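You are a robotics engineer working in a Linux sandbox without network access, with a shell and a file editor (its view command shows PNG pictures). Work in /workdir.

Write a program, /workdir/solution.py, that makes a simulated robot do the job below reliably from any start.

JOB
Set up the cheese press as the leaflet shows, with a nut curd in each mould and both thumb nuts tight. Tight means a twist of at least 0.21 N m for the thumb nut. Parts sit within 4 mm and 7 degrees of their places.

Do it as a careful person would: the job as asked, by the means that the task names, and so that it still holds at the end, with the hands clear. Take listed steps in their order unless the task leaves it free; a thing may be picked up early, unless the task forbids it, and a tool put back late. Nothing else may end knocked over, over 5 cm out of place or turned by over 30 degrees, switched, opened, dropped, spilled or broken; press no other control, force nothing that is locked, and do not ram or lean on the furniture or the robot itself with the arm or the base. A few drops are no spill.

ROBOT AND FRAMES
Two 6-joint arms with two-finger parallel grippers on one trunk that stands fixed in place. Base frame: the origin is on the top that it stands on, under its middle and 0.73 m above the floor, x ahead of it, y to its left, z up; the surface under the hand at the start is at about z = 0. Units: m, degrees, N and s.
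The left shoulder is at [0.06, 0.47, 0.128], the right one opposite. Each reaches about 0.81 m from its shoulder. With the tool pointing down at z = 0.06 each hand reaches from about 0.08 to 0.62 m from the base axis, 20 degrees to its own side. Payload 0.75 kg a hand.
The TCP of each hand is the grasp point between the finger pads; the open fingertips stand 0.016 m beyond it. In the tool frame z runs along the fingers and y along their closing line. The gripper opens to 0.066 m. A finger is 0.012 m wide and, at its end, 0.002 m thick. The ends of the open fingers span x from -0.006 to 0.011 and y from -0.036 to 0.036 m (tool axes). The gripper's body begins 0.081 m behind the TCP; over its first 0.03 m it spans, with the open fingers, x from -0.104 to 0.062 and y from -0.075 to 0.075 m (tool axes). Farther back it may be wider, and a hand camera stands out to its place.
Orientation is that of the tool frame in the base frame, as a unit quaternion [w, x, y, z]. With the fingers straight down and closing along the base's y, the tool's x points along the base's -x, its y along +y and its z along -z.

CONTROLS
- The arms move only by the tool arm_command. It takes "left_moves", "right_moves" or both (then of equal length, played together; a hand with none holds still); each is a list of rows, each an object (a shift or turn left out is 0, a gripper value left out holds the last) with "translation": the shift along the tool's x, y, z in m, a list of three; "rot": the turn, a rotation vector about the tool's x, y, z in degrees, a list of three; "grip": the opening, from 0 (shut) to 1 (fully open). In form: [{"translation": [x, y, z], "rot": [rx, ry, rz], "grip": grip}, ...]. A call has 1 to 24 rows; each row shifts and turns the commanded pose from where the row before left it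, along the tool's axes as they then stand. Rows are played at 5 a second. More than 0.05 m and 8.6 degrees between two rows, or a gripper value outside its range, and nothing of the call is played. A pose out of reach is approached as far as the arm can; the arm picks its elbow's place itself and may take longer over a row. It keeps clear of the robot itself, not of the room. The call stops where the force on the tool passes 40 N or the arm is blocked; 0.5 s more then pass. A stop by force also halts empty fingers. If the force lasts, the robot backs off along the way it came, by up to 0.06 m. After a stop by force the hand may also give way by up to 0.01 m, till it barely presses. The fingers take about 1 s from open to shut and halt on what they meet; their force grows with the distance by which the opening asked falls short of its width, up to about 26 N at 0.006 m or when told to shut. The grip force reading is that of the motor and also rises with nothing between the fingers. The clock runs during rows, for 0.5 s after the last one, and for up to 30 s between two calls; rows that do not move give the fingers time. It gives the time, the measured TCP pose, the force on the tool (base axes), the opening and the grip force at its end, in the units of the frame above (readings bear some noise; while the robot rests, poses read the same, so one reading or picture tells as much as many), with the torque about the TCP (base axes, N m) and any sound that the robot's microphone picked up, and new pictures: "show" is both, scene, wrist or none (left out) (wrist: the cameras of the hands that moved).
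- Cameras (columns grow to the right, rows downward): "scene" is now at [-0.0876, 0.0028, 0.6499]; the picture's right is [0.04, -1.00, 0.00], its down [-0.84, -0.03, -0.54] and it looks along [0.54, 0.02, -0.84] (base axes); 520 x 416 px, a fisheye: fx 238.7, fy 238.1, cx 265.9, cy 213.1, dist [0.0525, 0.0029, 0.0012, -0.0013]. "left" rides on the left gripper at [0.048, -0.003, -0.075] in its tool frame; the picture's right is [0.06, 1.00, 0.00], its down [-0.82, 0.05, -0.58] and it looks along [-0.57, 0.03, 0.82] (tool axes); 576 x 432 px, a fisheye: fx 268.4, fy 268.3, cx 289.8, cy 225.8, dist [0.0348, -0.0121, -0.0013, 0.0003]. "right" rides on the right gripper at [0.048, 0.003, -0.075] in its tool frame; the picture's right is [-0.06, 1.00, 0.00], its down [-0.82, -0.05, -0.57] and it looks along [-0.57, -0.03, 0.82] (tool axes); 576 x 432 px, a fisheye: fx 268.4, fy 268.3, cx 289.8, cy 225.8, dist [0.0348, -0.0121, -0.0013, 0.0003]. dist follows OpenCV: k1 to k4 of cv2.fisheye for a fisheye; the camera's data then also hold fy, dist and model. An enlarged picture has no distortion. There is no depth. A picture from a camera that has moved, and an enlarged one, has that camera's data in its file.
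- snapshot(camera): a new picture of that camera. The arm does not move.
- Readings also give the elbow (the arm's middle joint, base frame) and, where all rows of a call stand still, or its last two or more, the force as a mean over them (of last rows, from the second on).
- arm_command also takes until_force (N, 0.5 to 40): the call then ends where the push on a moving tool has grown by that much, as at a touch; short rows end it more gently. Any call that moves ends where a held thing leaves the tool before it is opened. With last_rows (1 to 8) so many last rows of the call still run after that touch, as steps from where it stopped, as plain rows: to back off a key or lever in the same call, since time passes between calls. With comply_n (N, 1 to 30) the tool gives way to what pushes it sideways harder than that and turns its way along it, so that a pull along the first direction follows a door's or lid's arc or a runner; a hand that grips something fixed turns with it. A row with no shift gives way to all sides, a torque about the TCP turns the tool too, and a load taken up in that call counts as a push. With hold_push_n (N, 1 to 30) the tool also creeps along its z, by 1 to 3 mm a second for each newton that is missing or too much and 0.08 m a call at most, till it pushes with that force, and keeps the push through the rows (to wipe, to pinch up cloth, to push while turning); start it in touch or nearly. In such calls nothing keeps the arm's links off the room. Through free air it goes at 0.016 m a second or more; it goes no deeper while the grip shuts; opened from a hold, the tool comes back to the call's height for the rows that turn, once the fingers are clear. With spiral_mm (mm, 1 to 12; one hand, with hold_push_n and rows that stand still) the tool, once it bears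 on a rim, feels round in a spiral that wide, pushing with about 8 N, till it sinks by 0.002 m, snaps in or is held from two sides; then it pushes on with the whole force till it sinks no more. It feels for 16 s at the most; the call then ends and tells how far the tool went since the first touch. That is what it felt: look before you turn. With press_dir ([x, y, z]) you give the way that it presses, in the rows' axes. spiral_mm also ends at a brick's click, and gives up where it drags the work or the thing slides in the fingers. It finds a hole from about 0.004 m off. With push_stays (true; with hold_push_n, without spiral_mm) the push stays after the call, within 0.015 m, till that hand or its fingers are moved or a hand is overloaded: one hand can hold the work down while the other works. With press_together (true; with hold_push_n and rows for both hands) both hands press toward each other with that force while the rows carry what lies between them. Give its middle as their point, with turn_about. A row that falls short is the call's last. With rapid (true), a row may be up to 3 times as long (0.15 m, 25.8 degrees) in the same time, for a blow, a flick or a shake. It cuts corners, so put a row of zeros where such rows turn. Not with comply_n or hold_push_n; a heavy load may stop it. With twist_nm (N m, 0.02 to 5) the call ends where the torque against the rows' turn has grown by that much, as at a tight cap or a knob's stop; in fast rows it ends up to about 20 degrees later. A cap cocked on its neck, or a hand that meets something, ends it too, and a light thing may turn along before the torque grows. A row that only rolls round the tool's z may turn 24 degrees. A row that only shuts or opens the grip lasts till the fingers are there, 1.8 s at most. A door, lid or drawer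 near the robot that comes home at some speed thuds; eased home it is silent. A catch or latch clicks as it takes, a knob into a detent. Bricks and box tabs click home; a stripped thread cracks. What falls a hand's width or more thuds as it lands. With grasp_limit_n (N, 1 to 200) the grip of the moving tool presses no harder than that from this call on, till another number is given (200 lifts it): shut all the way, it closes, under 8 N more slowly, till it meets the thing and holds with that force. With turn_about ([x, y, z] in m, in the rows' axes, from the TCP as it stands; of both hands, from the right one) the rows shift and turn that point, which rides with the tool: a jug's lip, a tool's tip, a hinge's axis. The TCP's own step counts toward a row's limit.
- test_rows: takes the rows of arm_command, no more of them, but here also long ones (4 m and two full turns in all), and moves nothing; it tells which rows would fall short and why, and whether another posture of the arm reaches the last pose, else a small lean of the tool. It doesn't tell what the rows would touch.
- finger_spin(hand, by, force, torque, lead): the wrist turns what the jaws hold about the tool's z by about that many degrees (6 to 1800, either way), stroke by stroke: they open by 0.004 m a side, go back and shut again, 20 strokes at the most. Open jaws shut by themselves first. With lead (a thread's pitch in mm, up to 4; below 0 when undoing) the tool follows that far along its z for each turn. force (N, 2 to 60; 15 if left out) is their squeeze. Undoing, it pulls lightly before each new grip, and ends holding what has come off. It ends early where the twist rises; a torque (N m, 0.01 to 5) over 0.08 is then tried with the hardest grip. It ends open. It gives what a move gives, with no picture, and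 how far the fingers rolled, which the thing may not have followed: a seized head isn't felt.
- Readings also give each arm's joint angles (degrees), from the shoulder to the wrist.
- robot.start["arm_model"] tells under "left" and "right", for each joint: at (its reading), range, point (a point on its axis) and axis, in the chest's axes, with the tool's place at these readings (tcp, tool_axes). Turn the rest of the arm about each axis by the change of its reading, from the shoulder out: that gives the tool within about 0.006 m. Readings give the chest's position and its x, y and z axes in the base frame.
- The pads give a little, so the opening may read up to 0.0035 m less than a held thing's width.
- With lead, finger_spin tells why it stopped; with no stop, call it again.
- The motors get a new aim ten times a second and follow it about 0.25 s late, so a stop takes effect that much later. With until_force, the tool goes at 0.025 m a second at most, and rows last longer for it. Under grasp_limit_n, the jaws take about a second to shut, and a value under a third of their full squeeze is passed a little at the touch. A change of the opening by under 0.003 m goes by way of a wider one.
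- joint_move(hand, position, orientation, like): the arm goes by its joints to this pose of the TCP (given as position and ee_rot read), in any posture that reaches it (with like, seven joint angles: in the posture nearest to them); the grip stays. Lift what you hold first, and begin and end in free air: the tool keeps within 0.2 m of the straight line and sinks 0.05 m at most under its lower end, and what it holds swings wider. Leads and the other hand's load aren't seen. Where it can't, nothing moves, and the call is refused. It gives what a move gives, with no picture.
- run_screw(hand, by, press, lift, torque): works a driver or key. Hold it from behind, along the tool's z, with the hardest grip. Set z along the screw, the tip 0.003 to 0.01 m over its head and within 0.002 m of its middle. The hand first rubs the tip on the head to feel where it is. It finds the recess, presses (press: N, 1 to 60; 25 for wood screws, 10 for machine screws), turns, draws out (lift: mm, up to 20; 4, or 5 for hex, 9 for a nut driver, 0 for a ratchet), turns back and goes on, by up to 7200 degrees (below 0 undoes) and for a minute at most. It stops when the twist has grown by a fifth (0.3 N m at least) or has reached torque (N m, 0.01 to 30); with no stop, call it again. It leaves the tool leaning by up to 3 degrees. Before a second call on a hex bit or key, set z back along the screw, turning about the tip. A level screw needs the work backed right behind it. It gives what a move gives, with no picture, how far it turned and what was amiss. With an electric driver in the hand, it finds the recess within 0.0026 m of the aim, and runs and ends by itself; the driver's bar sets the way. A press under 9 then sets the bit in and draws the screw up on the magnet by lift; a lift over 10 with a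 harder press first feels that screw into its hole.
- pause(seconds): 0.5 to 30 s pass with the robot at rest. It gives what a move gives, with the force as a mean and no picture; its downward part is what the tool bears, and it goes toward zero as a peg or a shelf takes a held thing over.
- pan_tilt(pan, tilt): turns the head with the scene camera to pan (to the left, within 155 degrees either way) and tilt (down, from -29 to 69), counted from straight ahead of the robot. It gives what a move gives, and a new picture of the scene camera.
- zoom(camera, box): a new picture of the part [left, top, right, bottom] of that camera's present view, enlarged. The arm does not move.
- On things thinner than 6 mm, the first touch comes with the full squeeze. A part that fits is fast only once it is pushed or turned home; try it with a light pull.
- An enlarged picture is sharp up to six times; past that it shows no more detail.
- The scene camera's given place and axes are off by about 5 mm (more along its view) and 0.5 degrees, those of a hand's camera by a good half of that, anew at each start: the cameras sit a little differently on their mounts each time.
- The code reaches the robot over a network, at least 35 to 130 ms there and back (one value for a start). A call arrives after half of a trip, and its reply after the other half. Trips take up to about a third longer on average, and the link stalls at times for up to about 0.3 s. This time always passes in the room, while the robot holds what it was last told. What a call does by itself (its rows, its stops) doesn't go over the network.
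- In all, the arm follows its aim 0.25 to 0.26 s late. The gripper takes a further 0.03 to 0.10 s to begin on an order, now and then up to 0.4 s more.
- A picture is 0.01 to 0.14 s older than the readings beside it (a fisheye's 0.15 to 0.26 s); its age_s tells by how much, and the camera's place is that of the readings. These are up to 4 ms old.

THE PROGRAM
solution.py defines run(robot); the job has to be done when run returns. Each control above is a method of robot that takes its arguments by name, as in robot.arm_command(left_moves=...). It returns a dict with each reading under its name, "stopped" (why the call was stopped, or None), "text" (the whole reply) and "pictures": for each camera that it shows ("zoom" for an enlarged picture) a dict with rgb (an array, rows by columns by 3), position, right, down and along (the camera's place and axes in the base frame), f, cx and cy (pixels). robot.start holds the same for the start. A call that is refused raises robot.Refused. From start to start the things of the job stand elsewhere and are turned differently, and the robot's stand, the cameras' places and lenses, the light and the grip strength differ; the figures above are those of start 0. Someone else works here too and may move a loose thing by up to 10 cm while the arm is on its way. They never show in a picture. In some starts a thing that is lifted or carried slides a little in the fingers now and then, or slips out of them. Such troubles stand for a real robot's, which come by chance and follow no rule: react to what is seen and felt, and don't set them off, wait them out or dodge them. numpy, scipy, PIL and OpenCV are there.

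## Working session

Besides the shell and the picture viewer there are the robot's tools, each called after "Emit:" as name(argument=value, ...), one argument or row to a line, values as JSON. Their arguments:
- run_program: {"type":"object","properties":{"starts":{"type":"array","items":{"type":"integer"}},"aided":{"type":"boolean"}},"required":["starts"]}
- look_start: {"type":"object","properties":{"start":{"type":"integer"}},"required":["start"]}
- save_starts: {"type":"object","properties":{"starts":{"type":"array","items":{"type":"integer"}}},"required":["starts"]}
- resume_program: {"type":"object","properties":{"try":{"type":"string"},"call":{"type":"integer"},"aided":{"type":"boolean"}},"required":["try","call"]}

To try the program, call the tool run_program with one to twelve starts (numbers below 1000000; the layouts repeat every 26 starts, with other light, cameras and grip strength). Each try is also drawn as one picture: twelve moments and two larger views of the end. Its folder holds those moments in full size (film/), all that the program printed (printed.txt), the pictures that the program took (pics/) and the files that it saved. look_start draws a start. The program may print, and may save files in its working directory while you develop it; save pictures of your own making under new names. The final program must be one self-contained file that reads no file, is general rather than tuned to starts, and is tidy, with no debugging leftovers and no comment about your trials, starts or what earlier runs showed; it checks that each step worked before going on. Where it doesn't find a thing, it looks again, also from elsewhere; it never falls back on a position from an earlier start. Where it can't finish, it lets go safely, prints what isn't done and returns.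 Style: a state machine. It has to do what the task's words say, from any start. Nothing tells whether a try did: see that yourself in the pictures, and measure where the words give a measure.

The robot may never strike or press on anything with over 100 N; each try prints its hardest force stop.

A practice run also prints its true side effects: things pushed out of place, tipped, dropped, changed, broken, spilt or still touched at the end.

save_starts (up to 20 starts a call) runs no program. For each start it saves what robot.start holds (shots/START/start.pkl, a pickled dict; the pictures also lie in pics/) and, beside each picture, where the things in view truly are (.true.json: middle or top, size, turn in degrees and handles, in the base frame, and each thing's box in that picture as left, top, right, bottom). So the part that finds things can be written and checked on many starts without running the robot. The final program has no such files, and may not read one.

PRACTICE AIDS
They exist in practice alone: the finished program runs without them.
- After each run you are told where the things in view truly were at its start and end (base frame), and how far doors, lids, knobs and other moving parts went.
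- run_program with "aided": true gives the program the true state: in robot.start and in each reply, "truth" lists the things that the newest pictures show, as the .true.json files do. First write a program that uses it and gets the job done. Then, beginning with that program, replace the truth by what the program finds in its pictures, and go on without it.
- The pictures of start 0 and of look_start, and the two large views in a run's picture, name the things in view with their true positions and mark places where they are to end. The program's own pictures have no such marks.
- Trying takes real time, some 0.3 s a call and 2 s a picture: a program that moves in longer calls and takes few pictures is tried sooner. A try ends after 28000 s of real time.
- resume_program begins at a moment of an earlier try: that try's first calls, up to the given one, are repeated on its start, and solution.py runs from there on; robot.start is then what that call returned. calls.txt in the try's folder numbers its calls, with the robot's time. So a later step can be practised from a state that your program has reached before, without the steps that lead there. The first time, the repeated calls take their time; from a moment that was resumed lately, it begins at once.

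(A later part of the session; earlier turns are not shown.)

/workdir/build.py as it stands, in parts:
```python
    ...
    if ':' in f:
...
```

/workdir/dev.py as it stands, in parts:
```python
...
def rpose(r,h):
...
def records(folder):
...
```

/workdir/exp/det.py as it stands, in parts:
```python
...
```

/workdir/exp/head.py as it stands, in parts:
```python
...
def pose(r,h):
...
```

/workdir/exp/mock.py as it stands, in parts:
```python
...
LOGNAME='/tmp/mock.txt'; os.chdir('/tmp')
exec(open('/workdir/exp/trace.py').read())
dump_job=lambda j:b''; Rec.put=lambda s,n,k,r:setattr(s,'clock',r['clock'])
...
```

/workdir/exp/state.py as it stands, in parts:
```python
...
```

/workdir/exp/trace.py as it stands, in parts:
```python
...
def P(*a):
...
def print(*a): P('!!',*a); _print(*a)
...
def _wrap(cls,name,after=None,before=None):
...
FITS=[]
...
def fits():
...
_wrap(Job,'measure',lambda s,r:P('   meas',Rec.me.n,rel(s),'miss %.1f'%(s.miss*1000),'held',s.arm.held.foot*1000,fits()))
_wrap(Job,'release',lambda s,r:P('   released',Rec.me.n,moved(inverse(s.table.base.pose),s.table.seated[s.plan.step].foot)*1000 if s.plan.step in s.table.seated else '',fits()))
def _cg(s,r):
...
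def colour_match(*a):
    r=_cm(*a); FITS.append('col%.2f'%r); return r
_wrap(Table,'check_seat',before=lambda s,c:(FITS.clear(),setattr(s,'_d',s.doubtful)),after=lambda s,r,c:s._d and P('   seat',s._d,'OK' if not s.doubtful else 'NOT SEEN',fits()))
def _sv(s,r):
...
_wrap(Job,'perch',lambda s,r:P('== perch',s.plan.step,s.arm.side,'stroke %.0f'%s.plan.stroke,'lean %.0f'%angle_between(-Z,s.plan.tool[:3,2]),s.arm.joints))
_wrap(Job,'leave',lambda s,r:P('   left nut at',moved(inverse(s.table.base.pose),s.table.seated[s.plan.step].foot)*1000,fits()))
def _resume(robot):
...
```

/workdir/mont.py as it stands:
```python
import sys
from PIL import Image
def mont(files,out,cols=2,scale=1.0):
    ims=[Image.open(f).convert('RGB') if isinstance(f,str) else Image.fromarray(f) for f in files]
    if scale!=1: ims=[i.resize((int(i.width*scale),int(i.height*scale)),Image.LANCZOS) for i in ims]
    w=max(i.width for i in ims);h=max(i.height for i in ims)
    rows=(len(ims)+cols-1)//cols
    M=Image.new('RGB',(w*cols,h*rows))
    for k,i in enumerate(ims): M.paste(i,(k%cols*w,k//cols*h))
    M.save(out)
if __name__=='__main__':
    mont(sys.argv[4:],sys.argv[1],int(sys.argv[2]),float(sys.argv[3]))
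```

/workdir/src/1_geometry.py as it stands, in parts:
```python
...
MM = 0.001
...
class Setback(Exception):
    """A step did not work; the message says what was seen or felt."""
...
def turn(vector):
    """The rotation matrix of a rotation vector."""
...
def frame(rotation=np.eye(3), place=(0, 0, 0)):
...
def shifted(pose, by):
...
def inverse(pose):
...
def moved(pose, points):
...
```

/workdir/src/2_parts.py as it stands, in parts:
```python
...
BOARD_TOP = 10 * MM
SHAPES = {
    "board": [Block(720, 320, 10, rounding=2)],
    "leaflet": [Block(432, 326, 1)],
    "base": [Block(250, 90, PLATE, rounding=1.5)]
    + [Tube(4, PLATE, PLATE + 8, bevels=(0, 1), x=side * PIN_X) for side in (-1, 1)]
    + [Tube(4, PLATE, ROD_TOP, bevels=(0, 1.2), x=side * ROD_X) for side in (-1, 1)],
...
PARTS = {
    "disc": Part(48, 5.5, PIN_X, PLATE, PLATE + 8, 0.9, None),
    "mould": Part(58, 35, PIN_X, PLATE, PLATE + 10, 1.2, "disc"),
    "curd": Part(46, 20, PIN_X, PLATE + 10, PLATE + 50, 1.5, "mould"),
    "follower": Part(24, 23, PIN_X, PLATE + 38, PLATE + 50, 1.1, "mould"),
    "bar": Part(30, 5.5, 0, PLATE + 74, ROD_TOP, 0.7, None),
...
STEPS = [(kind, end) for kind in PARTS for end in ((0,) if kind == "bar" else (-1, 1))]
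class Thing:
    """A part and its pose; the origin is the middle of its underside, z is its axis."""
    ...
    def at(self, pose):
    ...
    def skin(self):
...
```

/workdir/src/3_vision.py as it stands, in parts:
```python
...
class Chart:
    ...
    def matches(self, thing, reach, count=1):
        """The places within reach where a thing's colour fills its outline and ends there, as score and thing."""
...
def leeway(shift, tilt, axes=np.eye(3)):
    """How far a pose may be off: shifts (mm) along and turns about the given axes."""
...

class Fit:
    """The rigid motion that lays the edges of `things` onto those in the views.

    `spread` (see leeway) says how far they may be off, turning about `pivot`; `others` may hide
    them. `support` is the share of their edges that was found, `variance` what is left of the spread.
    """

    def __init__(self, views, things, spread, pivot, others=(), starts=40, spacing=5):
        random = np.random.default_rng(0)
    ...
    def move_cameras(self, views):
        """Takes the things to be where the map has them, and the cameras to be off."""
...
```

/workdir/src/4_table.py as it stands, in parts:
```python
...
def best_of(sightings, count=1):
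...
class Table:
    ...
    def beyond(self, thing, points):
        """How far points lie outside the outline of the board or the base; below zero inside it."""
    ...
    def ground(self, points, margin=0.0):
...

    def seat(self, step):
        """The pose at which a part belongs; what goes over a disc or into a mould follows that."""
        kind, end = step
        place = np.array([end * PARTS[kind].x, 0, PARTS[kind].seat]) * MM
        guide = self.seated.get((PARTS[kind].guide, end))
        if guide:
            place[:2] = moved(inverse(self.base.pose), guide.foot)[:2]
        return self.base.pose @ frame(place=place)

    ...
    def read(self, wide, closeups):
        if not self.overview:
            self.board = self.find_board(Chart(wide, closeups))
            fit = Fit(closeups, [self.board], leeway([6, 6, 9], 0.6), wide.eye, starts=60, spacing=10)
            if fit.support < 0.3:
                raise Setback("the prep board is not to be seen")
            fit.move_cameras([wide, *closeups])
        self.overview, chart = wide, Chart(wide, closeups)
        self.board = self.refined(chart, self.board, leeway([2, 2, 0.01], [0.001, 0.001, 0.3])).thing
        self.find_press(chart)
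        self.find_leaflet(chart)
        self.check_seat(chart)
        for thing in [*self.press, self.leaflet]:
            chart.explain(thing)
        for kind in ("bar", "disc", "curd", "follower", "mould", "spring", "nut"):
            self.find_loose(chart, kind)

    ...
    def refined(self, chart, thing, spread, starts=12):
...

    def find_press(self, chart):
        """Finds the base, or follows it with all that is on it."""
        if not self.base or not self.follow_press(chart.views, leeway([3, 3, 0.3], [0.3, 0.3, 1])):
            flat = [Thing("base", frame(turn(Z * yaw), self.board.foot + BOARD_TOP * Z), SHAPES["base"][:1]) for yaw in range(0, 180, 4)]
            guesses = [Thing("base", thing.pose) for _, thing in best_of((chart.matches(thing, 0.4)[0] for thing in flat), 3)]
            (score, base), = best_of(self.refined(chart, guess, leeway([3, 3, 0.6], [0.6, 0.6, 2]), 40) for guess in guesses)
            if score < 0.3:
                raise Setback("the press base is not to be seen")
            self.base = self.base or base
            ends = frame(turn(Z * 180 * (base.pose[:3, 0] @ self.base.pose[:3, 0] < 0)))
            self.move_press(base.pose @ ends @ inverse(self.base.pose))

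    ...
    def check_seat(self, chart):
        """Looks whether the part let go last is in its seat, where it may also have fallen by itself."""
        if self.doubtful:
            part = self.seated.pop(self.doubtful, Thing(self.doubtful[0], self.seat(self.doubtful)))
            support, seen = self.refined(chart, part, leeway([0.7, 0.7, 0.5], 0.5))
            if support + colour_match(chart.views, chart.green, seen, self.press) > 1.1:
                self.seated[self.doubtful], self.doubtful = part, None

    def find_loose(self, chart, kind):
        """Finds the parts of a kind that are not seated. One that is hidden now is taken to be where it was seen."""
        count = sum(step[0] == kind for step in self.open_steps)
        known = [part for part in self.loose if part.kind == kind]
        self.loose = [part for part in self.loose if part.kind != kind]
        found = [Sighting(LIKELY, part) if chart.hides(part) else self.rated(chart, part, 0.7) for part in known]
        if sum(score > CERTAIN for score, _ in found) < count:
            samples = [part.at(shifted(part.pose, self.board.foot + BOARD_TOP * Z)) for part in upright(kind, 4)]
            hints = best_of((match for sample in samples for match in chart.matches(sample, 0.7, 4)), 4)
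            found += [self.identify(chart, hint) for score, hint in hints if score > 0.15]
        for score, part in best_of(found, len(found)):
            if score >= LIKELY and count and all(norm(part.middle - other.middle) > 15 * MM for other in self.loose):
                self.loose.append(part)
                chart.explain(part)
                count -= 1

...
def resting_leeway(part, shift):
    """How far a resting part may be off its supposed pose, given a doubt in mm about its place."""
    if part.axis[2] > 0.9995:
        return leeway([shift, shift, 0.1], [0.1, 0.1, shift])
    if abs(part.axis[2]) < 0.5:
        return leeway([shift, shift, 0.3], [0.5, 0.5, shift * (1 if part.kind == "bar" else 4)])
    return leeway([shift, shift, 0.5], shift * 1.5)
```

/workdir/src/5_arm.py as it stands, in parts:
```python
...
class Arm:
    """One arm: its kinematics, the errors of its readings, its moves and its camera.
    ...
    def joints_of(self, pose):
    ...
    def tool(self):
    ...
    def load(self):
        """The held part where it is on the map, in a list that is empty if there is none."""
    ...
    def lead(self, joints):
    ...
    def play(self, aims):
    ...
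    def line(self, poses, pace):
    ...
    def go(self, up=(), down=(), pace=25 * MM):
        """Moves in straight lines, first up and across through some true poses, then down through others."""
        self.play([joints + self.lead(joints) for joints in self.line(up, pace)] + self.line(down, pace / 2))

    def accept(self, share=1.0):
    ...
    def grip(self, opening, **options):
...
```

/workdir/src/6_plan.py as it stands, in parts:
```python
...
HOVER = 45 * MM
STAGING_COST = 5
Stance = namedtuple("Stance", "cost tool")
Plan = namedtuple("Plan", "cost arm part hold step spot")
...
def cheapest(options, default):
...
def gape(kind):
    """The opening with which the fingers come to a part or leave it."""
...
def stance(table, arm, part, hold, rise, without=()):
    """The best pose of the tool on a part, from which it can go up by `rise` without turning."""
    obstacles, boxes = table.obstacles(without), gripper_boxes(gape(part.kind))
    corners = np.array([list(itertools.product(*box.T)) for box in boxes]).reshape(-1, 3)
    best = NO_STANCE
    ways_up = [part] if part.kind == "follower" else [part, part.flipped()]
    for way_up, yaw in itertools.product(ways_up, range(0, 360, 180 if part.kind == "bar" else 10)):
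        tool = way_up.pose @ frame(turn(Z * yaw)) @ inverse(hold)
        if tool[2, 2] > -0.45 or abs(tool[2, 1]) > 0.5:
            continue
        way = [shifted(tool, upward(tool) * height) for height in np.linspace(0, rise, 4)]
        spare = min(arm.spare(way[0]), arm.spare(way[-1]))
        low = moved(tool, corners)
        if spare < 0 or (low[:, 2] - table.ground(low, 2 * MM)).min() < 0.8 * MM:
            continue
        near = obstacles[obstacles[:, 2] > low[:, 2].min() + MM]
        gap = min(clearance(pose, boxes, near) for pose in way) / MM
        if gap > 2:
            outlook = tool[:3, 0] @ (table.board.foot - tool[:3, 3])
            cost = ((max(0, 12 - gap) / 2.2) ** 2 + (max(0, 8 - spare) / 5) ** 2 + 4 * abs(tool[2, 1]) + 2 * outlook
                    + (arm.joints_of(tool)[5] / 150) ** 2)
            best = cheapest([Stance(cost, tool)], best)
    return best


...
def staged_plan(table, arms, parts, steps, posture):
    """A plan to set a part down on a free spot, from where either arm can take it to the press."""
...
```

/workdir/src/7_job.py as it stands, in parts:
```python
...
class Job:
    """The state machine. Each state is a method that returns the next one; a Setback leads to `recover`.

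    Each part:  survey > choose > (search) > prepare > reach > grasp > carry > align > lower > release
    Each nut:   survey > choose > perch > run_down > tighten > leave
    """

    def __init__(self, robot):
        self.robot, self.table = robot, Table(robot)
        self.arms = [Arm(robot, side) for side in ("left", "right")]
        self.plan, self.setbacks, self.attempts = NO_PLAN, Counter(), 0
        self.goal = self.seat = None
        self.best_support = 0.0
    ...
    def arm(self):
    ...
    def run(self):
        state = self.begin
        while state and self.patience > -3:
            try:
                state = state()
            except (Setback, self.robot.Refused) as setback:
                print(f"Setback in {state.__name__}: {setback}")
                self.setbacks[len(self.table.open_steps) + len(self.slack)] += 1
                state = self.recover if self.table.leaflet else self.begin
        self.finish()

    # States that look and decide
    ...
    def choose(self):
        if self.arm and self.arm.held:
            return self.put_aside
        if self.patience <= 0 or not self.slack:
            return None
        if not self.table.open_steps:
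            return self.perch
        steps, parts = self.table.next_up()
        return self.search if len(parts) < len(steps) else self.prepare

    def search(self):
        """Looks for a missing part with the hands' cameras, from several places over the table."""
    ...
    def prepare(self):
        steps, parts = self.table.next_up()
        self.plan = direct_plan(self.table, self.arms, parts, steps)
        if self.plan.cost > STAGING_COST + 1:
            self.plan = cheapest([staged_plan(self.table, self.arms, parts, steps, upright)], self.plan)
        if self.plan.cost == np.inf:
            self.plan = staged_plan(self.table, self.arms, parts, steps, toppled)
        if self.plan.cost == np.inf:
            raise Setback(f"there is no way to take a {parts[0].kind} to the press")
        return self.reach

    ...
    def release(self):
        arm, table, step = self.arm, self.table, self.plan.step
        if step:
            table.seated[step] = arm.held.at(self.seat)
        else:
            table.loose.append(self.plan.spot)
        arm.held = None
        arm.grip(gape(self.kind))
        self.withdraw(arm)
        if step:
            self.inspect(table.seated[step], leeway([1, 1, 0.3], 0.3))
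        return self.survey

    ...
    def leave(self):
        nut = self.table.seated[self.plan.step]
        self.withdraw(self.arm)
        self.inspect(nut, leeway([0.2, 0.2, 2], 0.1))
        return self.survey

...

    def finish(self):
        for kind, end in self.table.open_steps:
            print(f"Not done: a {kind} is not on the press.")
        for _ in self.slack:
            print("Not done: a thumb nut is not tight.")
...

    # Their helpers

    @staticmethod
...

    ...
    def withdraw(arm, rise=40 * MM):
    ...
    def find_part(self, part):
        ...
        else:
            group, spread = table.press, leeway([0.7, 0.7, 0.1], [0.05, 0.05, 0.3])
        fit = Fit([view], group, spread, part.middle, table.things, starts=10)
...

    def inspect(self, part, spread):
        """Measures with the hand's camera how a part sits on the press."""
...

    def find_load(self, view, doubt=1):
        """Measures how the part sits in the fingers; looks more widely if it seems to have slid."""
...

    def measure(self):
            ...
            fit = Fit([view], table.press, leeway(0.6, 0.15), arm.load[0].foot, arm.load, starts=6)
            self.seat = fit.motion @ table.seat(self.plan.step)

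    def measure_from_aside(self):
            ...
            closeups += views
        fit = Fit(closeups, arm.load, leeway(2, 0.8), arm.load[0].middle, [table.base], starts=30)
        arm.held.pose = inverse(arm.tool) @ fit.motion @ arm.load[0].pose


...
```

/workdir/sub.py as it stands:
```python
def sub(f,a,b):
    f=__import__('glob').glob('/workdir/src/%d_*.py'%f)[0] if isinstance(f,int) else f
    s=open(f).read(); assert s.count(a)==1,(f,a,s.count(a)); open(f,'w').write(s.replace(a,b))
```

View /workdir/v/a.png

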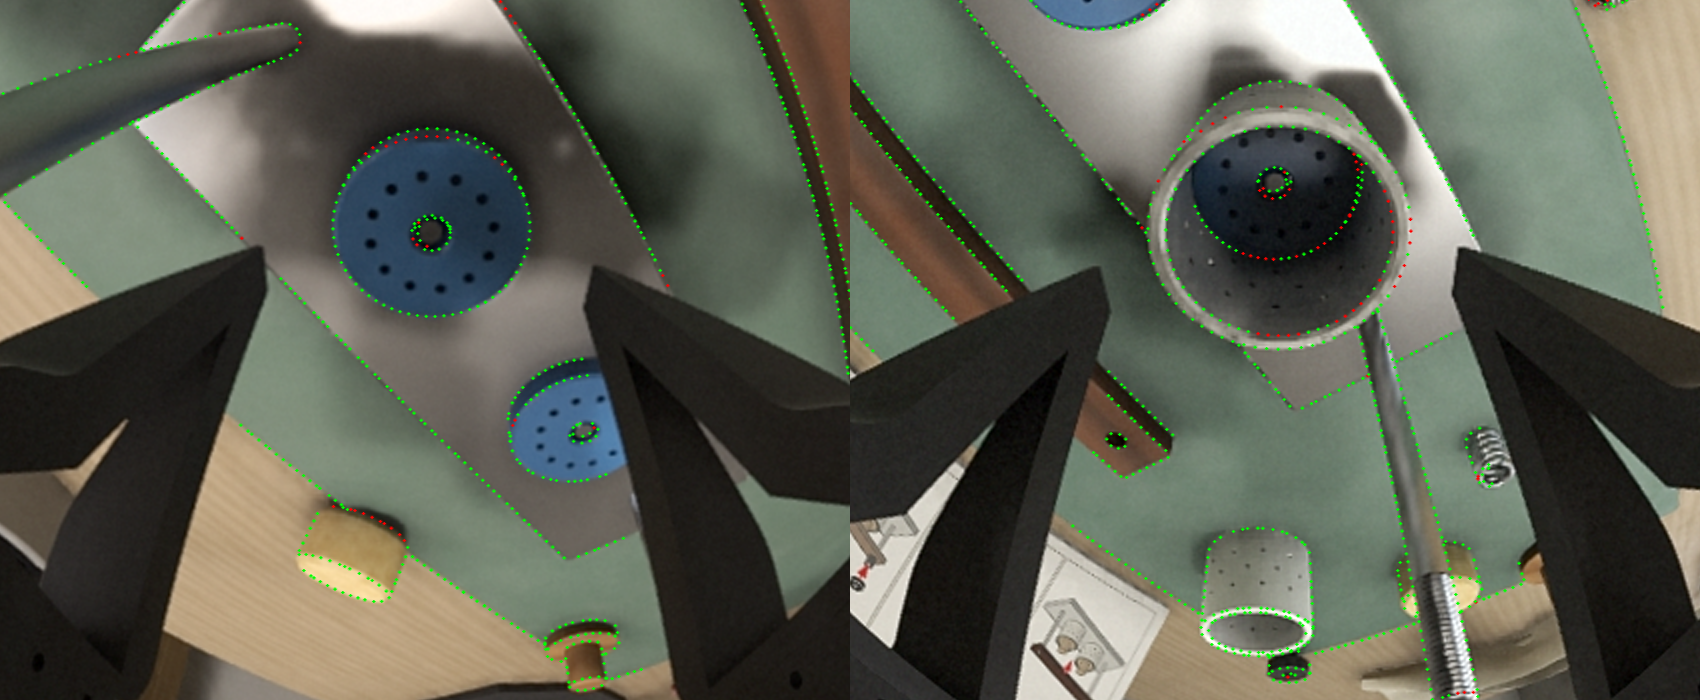

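```bash
cd /workdir && python3 - <<'E'
from sub import sub
s=open('src/4_table.py').read()
a=s.index("    def find_press("); b=s.index("    def find_loose(")
s=s[:a]+'''    def find_base(self, chart):
        """Follows the base with all that is on it, or finds it anew. Where it juts over the board it may tilt."""
        score, base = self.refined(chart, self.base, sliding(1.5, 0.7)) if self.base else (0, None)
        if score < 0.45:
            place = self.board.foot + BOARD_TOP * Z
            plates = [Thing("base", frame(turn(Z * yaw), place), SHAPES["base"][:1]) for yaw in range(0, 180, 4)]
            guesses = [Thing("base", plate.pose) for _, plate in best_of((chart.matches(p, 0.4)[0] for p in plates), 3)]
            (score, base), = best_of(self.refined(chart, guess, sliding(3, 2), 40) for guess in guesses)
            if self.beyond(self.board, base.skin()).max() > 20 * MM:
                score, base = self.refined(chart, base, leeway([2, 2, 0.6], 0.6), 40)
            if score < 0.3:
                raise Setback("the press base is not to be seen")
        self.base = self.base or base
        ends = frame(turn(Z * 180 * (base.pose[:3, 0] @ self.base.pose[:3, 0] < 0)))
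        motion = base.pose @ ends @ inverse(self.base.pose)
        for thing in self.press:
            thing.pose = motion @ thing.pose

    def check_seats(self, chart):
        """Follows the seated parts within their play, and looks whether the latest one is really there."""
        for step in [step for step in STEPS if step in self.seated or step == self.doubtful]:
            part = Thing(step[0], self.seat(step))
            if part.kind == "nut":
                support, part = self.refined(chart, self.seated.get(step, part), leeway([0.2, 0.2, 1], 0.1))
            else:
                support, part = self.refined(chart, part, sliding(0.7, 0.1))
            if step == self.doubtful:
                self.seated.pop(step, None)
                if support + colour_match(chart.views, chart.green, part, self.press) > 1.1:
                    self.seated[step], self.doubtful = part, None
            elif support > 0.5:
                self.seated[step] = part

'''+s[b:]
s=s.replace("self.find_press(","self.find_base(").replace("self.check_seat(","self.check_seats(").replace("leeway([2, 2, 0.01], [0.001, 0.001, 0.3])","sliding(2, 0.3)")
s=s.replace('''        self.check_seats(chart)
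        for thing in [*self.press, *self.loose''','''        if self.doubtful:
            self.check_seats(chart)
        for thing in [*self.press, *self.loose''')
s=s.replace('''        guide = self.seated.get((PARTS[kind].guide, end))
        if guide:
''','''        for guide in self.guides(step):
''').replace('''    def seat(self, step):''','''    def guides(self, step):
        return [thing for key, thing in self.seated.items() if key == (PARTS[step[0]].guide, step[1])]

    def seat(self, step):''')
s=s.replace("        return leeway([shift, shift, 0.1], [0.1, 0.1, shift])","        return leeway([shift, shift, 0.2], [0.1, 0.1, shift])")
open('src/4_table.py','w').write(s)
sub(3,'''class Fit:''','''def sliding(shift, yaw):
    return leeway([shift, shift, 0.001], [0.001, 0.001, yaw])


class Fit:''')
s=open('src/7_job.py').read()
a=s.index("    def inspect("); b=s.index("    def find_load(")
s=s[:a]+s[b:]
s=s.replace('''        if step:
            self.inspect(table.seated[step], leeway([1, 1, 0.3], 0.3))
''','').replace('''        nut = self.table.seated[self.plan.step]
        self.withdraw(self.arm)
        self.inspect(nut, leeway([0.2, 0.2, 2], 0.1))
''','''        self.withdraw(self.arm)
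''').replace('''        arm.grip(gape(self.kind))
        self.withdraw(arm)
        return self.survey
''','''        arm.grip(gape(self.kind))
        return self.leave
''').replace("lower > release\n","lower > release > leave\n").replace("leeway([0.7, 0.7, 0.1], [0.05, 0.05, 0.3])","sliding(0.7, 0.3)")
open('src/7_job.py','w').write(s)
sub(7,'''            self.seat = fit.motion @ table.seat(self.plan.step)
''','''            if fit.support < 0.3:
                raise Setback("the press is no longer where it was")
            fit.move_cameras([view])
            for guide in table.guides(self.plan.step):
                guide.pose = Fit([view], [guide], sliding(0.5, 0.01), guide.foot, table.press + arm.load, 6).motion @ guide.pose
            self.seat = fit.motion @ table.seat(self.plan.step)
''')
sub(7,'''        fit = Fit(closeups, arm.load, leeway(2, 0.8), arm.load[0].middle, [table.base], starts=30)
        arm.held.pose = inverse(arm.tool) @ fit.motion @ arm.load[0].pose
''','''        bar = arm.held.at(table.seat(self.plan.step) @ inverse(self.seat) @ arm.load[0].pose)
        fit = Fit(closeups, [bar], leeway(2, 0.8), bar.middle, [table.base], starts=30)
        self.seat = arm.load[0].pose @ inverse(fit.motion @ bar.pose) @ table.seat(self.plan.step)
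''')
sub(6,'''        if spare < 0 or (low[:, 2] - table.ground(low, 2 * MM)).min() < 0.8 * MM:
            continue
''','''        floor = (low[:, 2] - table.ground(low, 2 * MM)).min() / MM
        if spare < -3 or floor < -1.5:
            continue
''')
sub(6,'''        if gap > 2:
''','''        if gap > 0.3:
''')
sub(6,'''                    + (arm.joints_of(tool)[5] / 150) ** 2)''','''                    + (arm.joints_of(tool)[5] / 150) ** 2 + LAST_RESORT * (spare < 0 or floor < 0.8 or gap < 2))''')
sub(6,"STAGING_COST = 5\n","STAGING_COST, LAST_RESORT = 5, 200\n")
sub(7,'''        if self.plan.cost == np.inf:
            self.plan = staged_plan(self.table, self.arms, parts, steps, toppled)
''','''        if self.plan.cost > LAST_RESORT - 1:
            self.plan = cheapest([staged_plan(self.table, self.arms, parts, steps, toppled)], self.plan)
''')
t='exp/trace.py'
sub(t,"_wrap(Table,'check_seat',before=lambda s,c:(FITS.clear(),setattr(s,'_d',s.doubtful)),after=lambda s,r,c:s._d and P('   seat',s._d,'OK' if not s.doubtful else 'NOT SEEN',fits()))",
"_wrap(Table,'check_seats',before=lambda s,c:(setattr(s,'_b',FITS[-1]),FITS.clear(),setattr(s,'_d',s.doubtful)),after=lambda s,r,c:P('   seat',s._d,'OK' if not s.doubtful else 'NOT SEEN',s._b,FITS[-3:],[(k[0][0]+str(k[1]),*np.round(moved(inverse(s.base.pose),p.foot)*1000,1).tolist()) for k,p in s.seated.items()][-3:]))")
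s=open(t).read(); s=''.join(l for l in s.splitlines(True) if not l.startswith(("_wrap(Job,'release',lambda","_wrap(Job,'leave',lambda"))); open(t,'w').write(s)
E
python3 -c "S=26;exec(open('exp/mock.py').read())" | tail -3; python3 -c "ONLY=(26,29,33,35);exec(open('exp/det.py').read())"; sed -n '/== follower/,/release/p' runs/023_start28/log.txt | grep "meas\|\] lower" | head -8 | cut -c1-250
```

```text
The press is set up and both thumb nuts are tight.
26 7.0s 13 z -0.9 [-0.14 -0.21] base 0.0 10.0 leaf [625. -81. 133.] ['disc 1.9mm 0/0 s0.00', 'mould 1.6mm 0/0 s0.00', 'nut 1.9mm 0/0 s0.00', 'nut 3.0mm 1/15 s0.00']
29 6.4s 13 z -0.3 [-0.06 -0.08] base 0.7 8.7 leaf [634. -13. 133.] ['base 2.5mm -0/1 s0.00', 'curd 0.1mm -2/17 s0.00']
33 5.9s 13 z -0.3 [ 0.01 -0.06] base 0.1 9.9 leaf [ 625. -110.  133.] ['curd 0.2mm -2/20 s0.00', 'nut 2.0mm 3/15 s0.00']
35 5.8s 13 z -0.5 [ 0.12 -0.12] base 0.8 7.7 leaf [625. -10. 133.] ['base 2.5mm -0/1 s0.00', 'mould 1.6mm 0/0 s0.00']
   meas 331 rel [ 3.7  0.  13.3] tilt [-2.4 -1.5] miss 3.7 held [ 3.7 -0.3 35.6] all:0.66/383[-1.4,-0.3,-0.2] follower:0.58/97[0.,-0.2,0.,] follower:0.60/98[0.3,-0.9,-0.9] press:0.63/297[-0.3,-0.3,0.6]
   meas 332 rel [ 3.7  0.  13.1] tilt [-2.3 -1.6] miss 3.7 held [ 3.7 -0.3 35.6] all:0.66/381[-0.1,-0.1,0.1] follower:0.59/98[0.,0.,-0.] follower:0.61/99[0.3,-0.7,-1.1] press:0.62/294[-0.3,-0.3,0.6]
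   meas 334 rel [-1.9  0.1 35. ] tilt [ 0.6 -0.2] miss 1.9 held [ 3.9 -0.3 35.6] all:0.72/371[-1.,-0.3,-0.7] follower:0.70/98[-0.,,0.2,-0.,] press:0.65/284[-0.4,0.1,0.7]
   meas 340 rel [ 0.6  0.4 14.8] tilt [-0.5 -0.3] miss 0.7 held [ 3.9 -0.3 35.4] all:0.67/402[-0.1,-0.2,-0.4] follower:0.69/98[-0.,,0.,,0.2] press:0.63/312[-0.3,0.2,0.9]
[340 407s] lower
   meas 352 rel [-1.  -1.1 33.2] tilt [ 0.1 -0.2] miss 1.5 held [ 4.3 -0.6 35.3] all:0.68/370[-0.4,-0.7,-0.1] follower:0.67/97[-0.1,-0.1,0.1] press:0.64/280[-0.4,0.2,1.2]
   meas 356 rel [ 0.9  0.3 14.9] tilt [-0.2 -0.4] miss 0.9 held [ 4.3 -0.7 35.1] all:0.65/400[-0.1,0.1,0.2] follower:0.65/99[-0.,,0.,,0.2] press:0.60/312[-0.2,-0.2,1.,]
[356 423s] lower
```

```bash
cd /workdir && sed -n '/== follower/,/meas/p' runs/023_start28/log.txt | head -14 | cut -c1-200; cat > exp/cmd.py <<'E'
exec(open('dev.py').read())
def cmdlog(d):
    out=[]; 
    for i,(n,k,r) in enumerate(records(d)):
        if i==0:
            class R: start=r
            A={h:Arm(R,h) for h in('left','right')}; C={h:rpose(r,h) for h in A}; continue
        if n!='arm_command' or not isinstance(r,dict): continue
        for h in A:
            rows=k.get(h+'_moves')
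            if not rows: continue
            for row in rows: C[h]=C[h]@frame(turn(row.get('rot',[0,0,0])),row.get('translation',[0,0,0]))
            if r['stopped']: C[h]=rpose(r,h)
            out.append((i,h,len(rows),C[h].copy(),rpose(r,h),A[h].joints_of(C[h]),A[h].joints_of(rpose(r,h)),r[h+'_wrist_force'],r['clock']))
    return out
E
python3 -c "
exec(open('exp/cmd.py').read())
for i,h,n,c,m,qc,qm,F,t in cmdlog('runs/023_start28'):
    if 315<i<336: print(i,h,n,t,m[:3,3]*1000,(c-m)[:3,3]*1000,qm,qc-qm,F)
"
```

```text
== follower ('follower', 1) left cost -0.7 at [279.6 286.   10. ] tilt 0 pitch 0 x 3 spot None
[316 373s] reach
   part 319 off [ -0.9   3.  -50.1] all:0.69/370[-0.3,1.1,0.,] follower:0.76/88[-0.1,-0.5,0.,] col0.91
   part 321 off [ -0.3  -0.4 -26. ] all:0.70/345[0.1,0.3,0.,] follower:0.74/98[0.,-0.3,0.,] col0.90
   part 323 off [-1.3 -1.2 -7.1] all:0.70/314[0.,0.1,0.7] follower:0.71/110[0.,-0.2,0.1] col0.93
   part 325 off [-0.7 -1.6 -1.1] all:0.72/301[0.,,0.2,-0.1] follower:0.70/131[-0.,-0.1,0.,] col0.94
[325 388s] grasp
   held 328 w 22.6 [ 3.6 -0.2 35.7] [0.  0.3] all:0.79/195[0.1,0.5,0.1] follower:0.72/96[-0.1,0.2,0.4]
[328 391s] carry
[330 399s] align
   meas 331 rel [ 3.7  0.  13.3] tilt [-2.4 -1.5] miss 3.7 held [ 3.7 -0.3 35.6] all:0.66/383[-1.4,-0.3,-0.2] follower:0.58/97[0.,-0.2,0.,] follower:0.60/98[0.3,-0.9,-0.9] press:0.63/297[-0.3,-0.3,0.6
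== follower ('follower', -1) right cost -0.6 at [ 206.1 -292.7    9.9] tilt 0 pitch 0 x 3 spot None
[430 497s] reach
   part 433 off [ -1.3   2.8 -46.3] all:0.66/387[0.4,-0.7,0.5] follower:0.71/120[-0.2,-0.1,-0.,] col0.83
317 left 2 378.4 [314.8 370.2 244.7] [-0.44 -1.94  1.48] [ -5.38 -19.33 109.63 -22.21  87.94  89.38] [-0.97  0.04 -0.5   0.78  0.2  -0.72] [0.4, 1.2, -0.1]
318 left 15 382.1 [286.1 272.9  94. ] [-2.68 -0.62 -6.09] [-40.64  -5.32 122.88  -0.74  61.72  34.5 ] [-0.81  0.94  0.25  0.65 -0.15 -1.07] [1.5, 0.4, 2.4]
320 left 7 384.4 [282.6 272.3  70. ] [-1.86  0.42 -5.47] [-41.59  -2.69 125.15  -0.02  57.77  33.15] [-0.37  0.82  0.28  0.33 -0.27 -0.36] [0.7, -0.7, 2.0]
322 left 6 386.5 [282.1 270.9  51.5] [-1.47  2.33 -6.13] [-41.85  -0.45 126.72  -0.02  53.96  32.96] [-0.03  0.87  0.39  0.33 -0.32 -0.03] [0.9, 0.1, 4.8]
324 left 3 387.9 [281.5 271.4  45.4] [-0.53  2.75 -5.94] [-41.86   0.19 127.39  -0.02  52.65  32.95] [ 0.12  1.    0.19  0.39 -0.15  0.16] [0.9, -0.2, 2.6]
326 left 2 389.6 [281.5 271.8  44.4] [-0.53  2.35 -4.94] [-41.79   0.4  127.36  -0.04  52.7   33.04] [ 0.05  0.78  0.22  0.41 -0.2   0.07] [-1.4, 0.7, 4.5]
327 left 4 391.1 [282.6 272.7  72.6] [ 3.51 -1.92  6.57] [-41.6   -2.95 124.87   0.1   58.43  33.23] [-0.01 -0.72 -0.62  0.32  0.18  0.06] [0.3, -1.1, -4.3]
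329 left 24 397.1 [301.4 -20.2 166.8] [-1.69 -0.07 -4.12] [-64.05  43.96  33.78   0.79 101.65   1.36] [-0.15 -0.26  1.28 -0.05 -0.74 -0.19] [-5.8, 13.3, -5.7]
330 left 5 398.7 [300.  -17.9 108.5] [-0.88 -1.28  7.18] [-64.11  43.98  45.     0.85  93.15   1.17] [-0.1  -0.8   0.07 -0.12 -0.23 -0.08] [6.3, -12.9, 6.4]
333 left 6 401.2 [298.2 -21.8 130.3] [-0.37  1.17 -6.82] [-64.55  41.11  46.05   1.11  91.5    0.42] [ 0.03 -0.13  1.53 -0.04 -1.09  0.03] [0.6, 0.0, 3.0]
335 left 2 402.5 [297.9 -21.1 128.1] [-0.45  1.21 -3.75] [-64.54  41.12  46.45   1.08  91.35   0.33] [-0.13 -0.3   1.26  0.38 -0.82 -0.03] [0.6, -2.6, 2.3]
```

```bash
cd /workdir && python3 - <<'E'
from sub import sub
sub(5,'''        self.play([joints + self.lead(joints) for joints in self.line(up, pace)] + self.line(down, pace / 2))
''','''        rising, sinking = self.line(up, pace), np.reshape(self.line(down, pace / 2), (-1, 6))
        sinking[::-1, 1] = np.minimum.accumulate(sinking[::-1, 1])  # a shoulder that overshoots would not come back
        rising += list(sinking[:1]) if rising else []
        self.play([*(joints + self.lead(joints) for joints in rising), *sinking])
''')
sub(7,'''        while state and self.patience > -3:
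''','''        while state:
''')
sub(7,'''                state = self.recover if self.table.leaflet else self.begin
        self.finish()
''','''                state = self.let_go if self.patience < -2 else self.recover if self.table.leaflet else self.begin
''')
sub(7,'''not self.slack:
            return None
''','''not self.slack:
            return self.finish
''')
s=open('src/7_job.py').read()
a=s.index("    def finish("); b=s.index("    # Their helpers")
s=s[:a]+'''    def let_go(self):
        """The last resort: lowers a held part where it is till it touches something, and leaves it there."""
        for arm in [arm for arm in self.arms if arm.held]:
            with contextlib.suppress(Setback, self.robot.Refused):
                start = arm.tool
                for depth in np.arange(0, start[2, 3], 5 * MM):
                    arm.go(down=[shifted(start, -depth * Z)])
                    if depth > 20 * MM and arm.tool[2, 3] > start[2, 3] - depth + 8 * MM:
                        break
            with contextlib.suppress(Setback, self.robot.Refused):
                arm.grip(arm.opening + 12 * MM)
                self.withdraw(arm)
        return self.finish

    def finish(self):
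        undone = [f"{count} x {kind} to be put on the press" for kind, count in Counter(k for k, _ in self.table.open_steps).items()]
        undone += [f"{len(self.slack)} x nut to be tightened"] if self.slack else []
        print("Not done: " + "; ".join(undone) if undone else "The press is set up and both thumb nuts are tight.")

'''+s[b:]
open('src/7_job.py','w').write(s)
E
cat > exp/sum.py <<'E'
import sys,re,glob
for d in sorted(glob.glob('runs/%s_*'%sys.argv[1])):
    L=open(d+'/log.txt').read().split('\n'); out=[]; cur=None
    for l in L:
        if l.startswith('=='):
            w=l.split(); cur=[w[1][:4]+('*' if w[2]=='None' else '')+(('p'+re.search(r'pitch (\d+)',l)[1]).replace('p0','') if 'pitch' in l else ''),0,0,0]; out.append(cur)
        elif l.startswith('   part') and cur: cur[1]+=1
        elif l.startswith('   meas') and cur: cur[2]+=1
        elif l.endswith('] lower') and cur: cur[3]+=1
        elif l.startswith('['): n=l.split()[0][1:]
        elif l.startswith('!! Setback'): out.append('<%s %s>'%(n,l[14:70]))
        elif 'NOT SEEN' in l: out.append('<%s NOTSEEN>'%n)
        elif l.startswith('   map'):
            w=l.split()
            if w[1]!=w[3]: out.append('<%s map %s/%s>'%(n,w[1],w[3]))
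        elif 'Error' in l: out.append('<%s>'%l)
    print(d[5:],' '.join(o if isinstance(o,str) else '%s:%d/%d/%d'%tuple(o) for o in out))
E
python3 exp/sum.py 023 | tail -1; python3 -c "S=33;exec(open('exp/mock.py').read())" | tail -3;  python3 build.py exp/trace.py
```

```text
023_start32 disc:4/4/1 disc:0/0/0 <63 reach: the disc is no longer where it was> discp15:4/2/1 moul:4/2/1 moulp15:4/4/1 curd:4/2/1 curd:5/2/1 foll:4/2/1 foll:4/4/1 bar:3/4/1 spri:4/2/1 spri:4/4/1 nut:4/4/1 nut:8/6/1 perc:4/0/0 perc:5/0/0 perc:0/0/0
The press is set up and both thumb nuts are tight.
1764 lines
```

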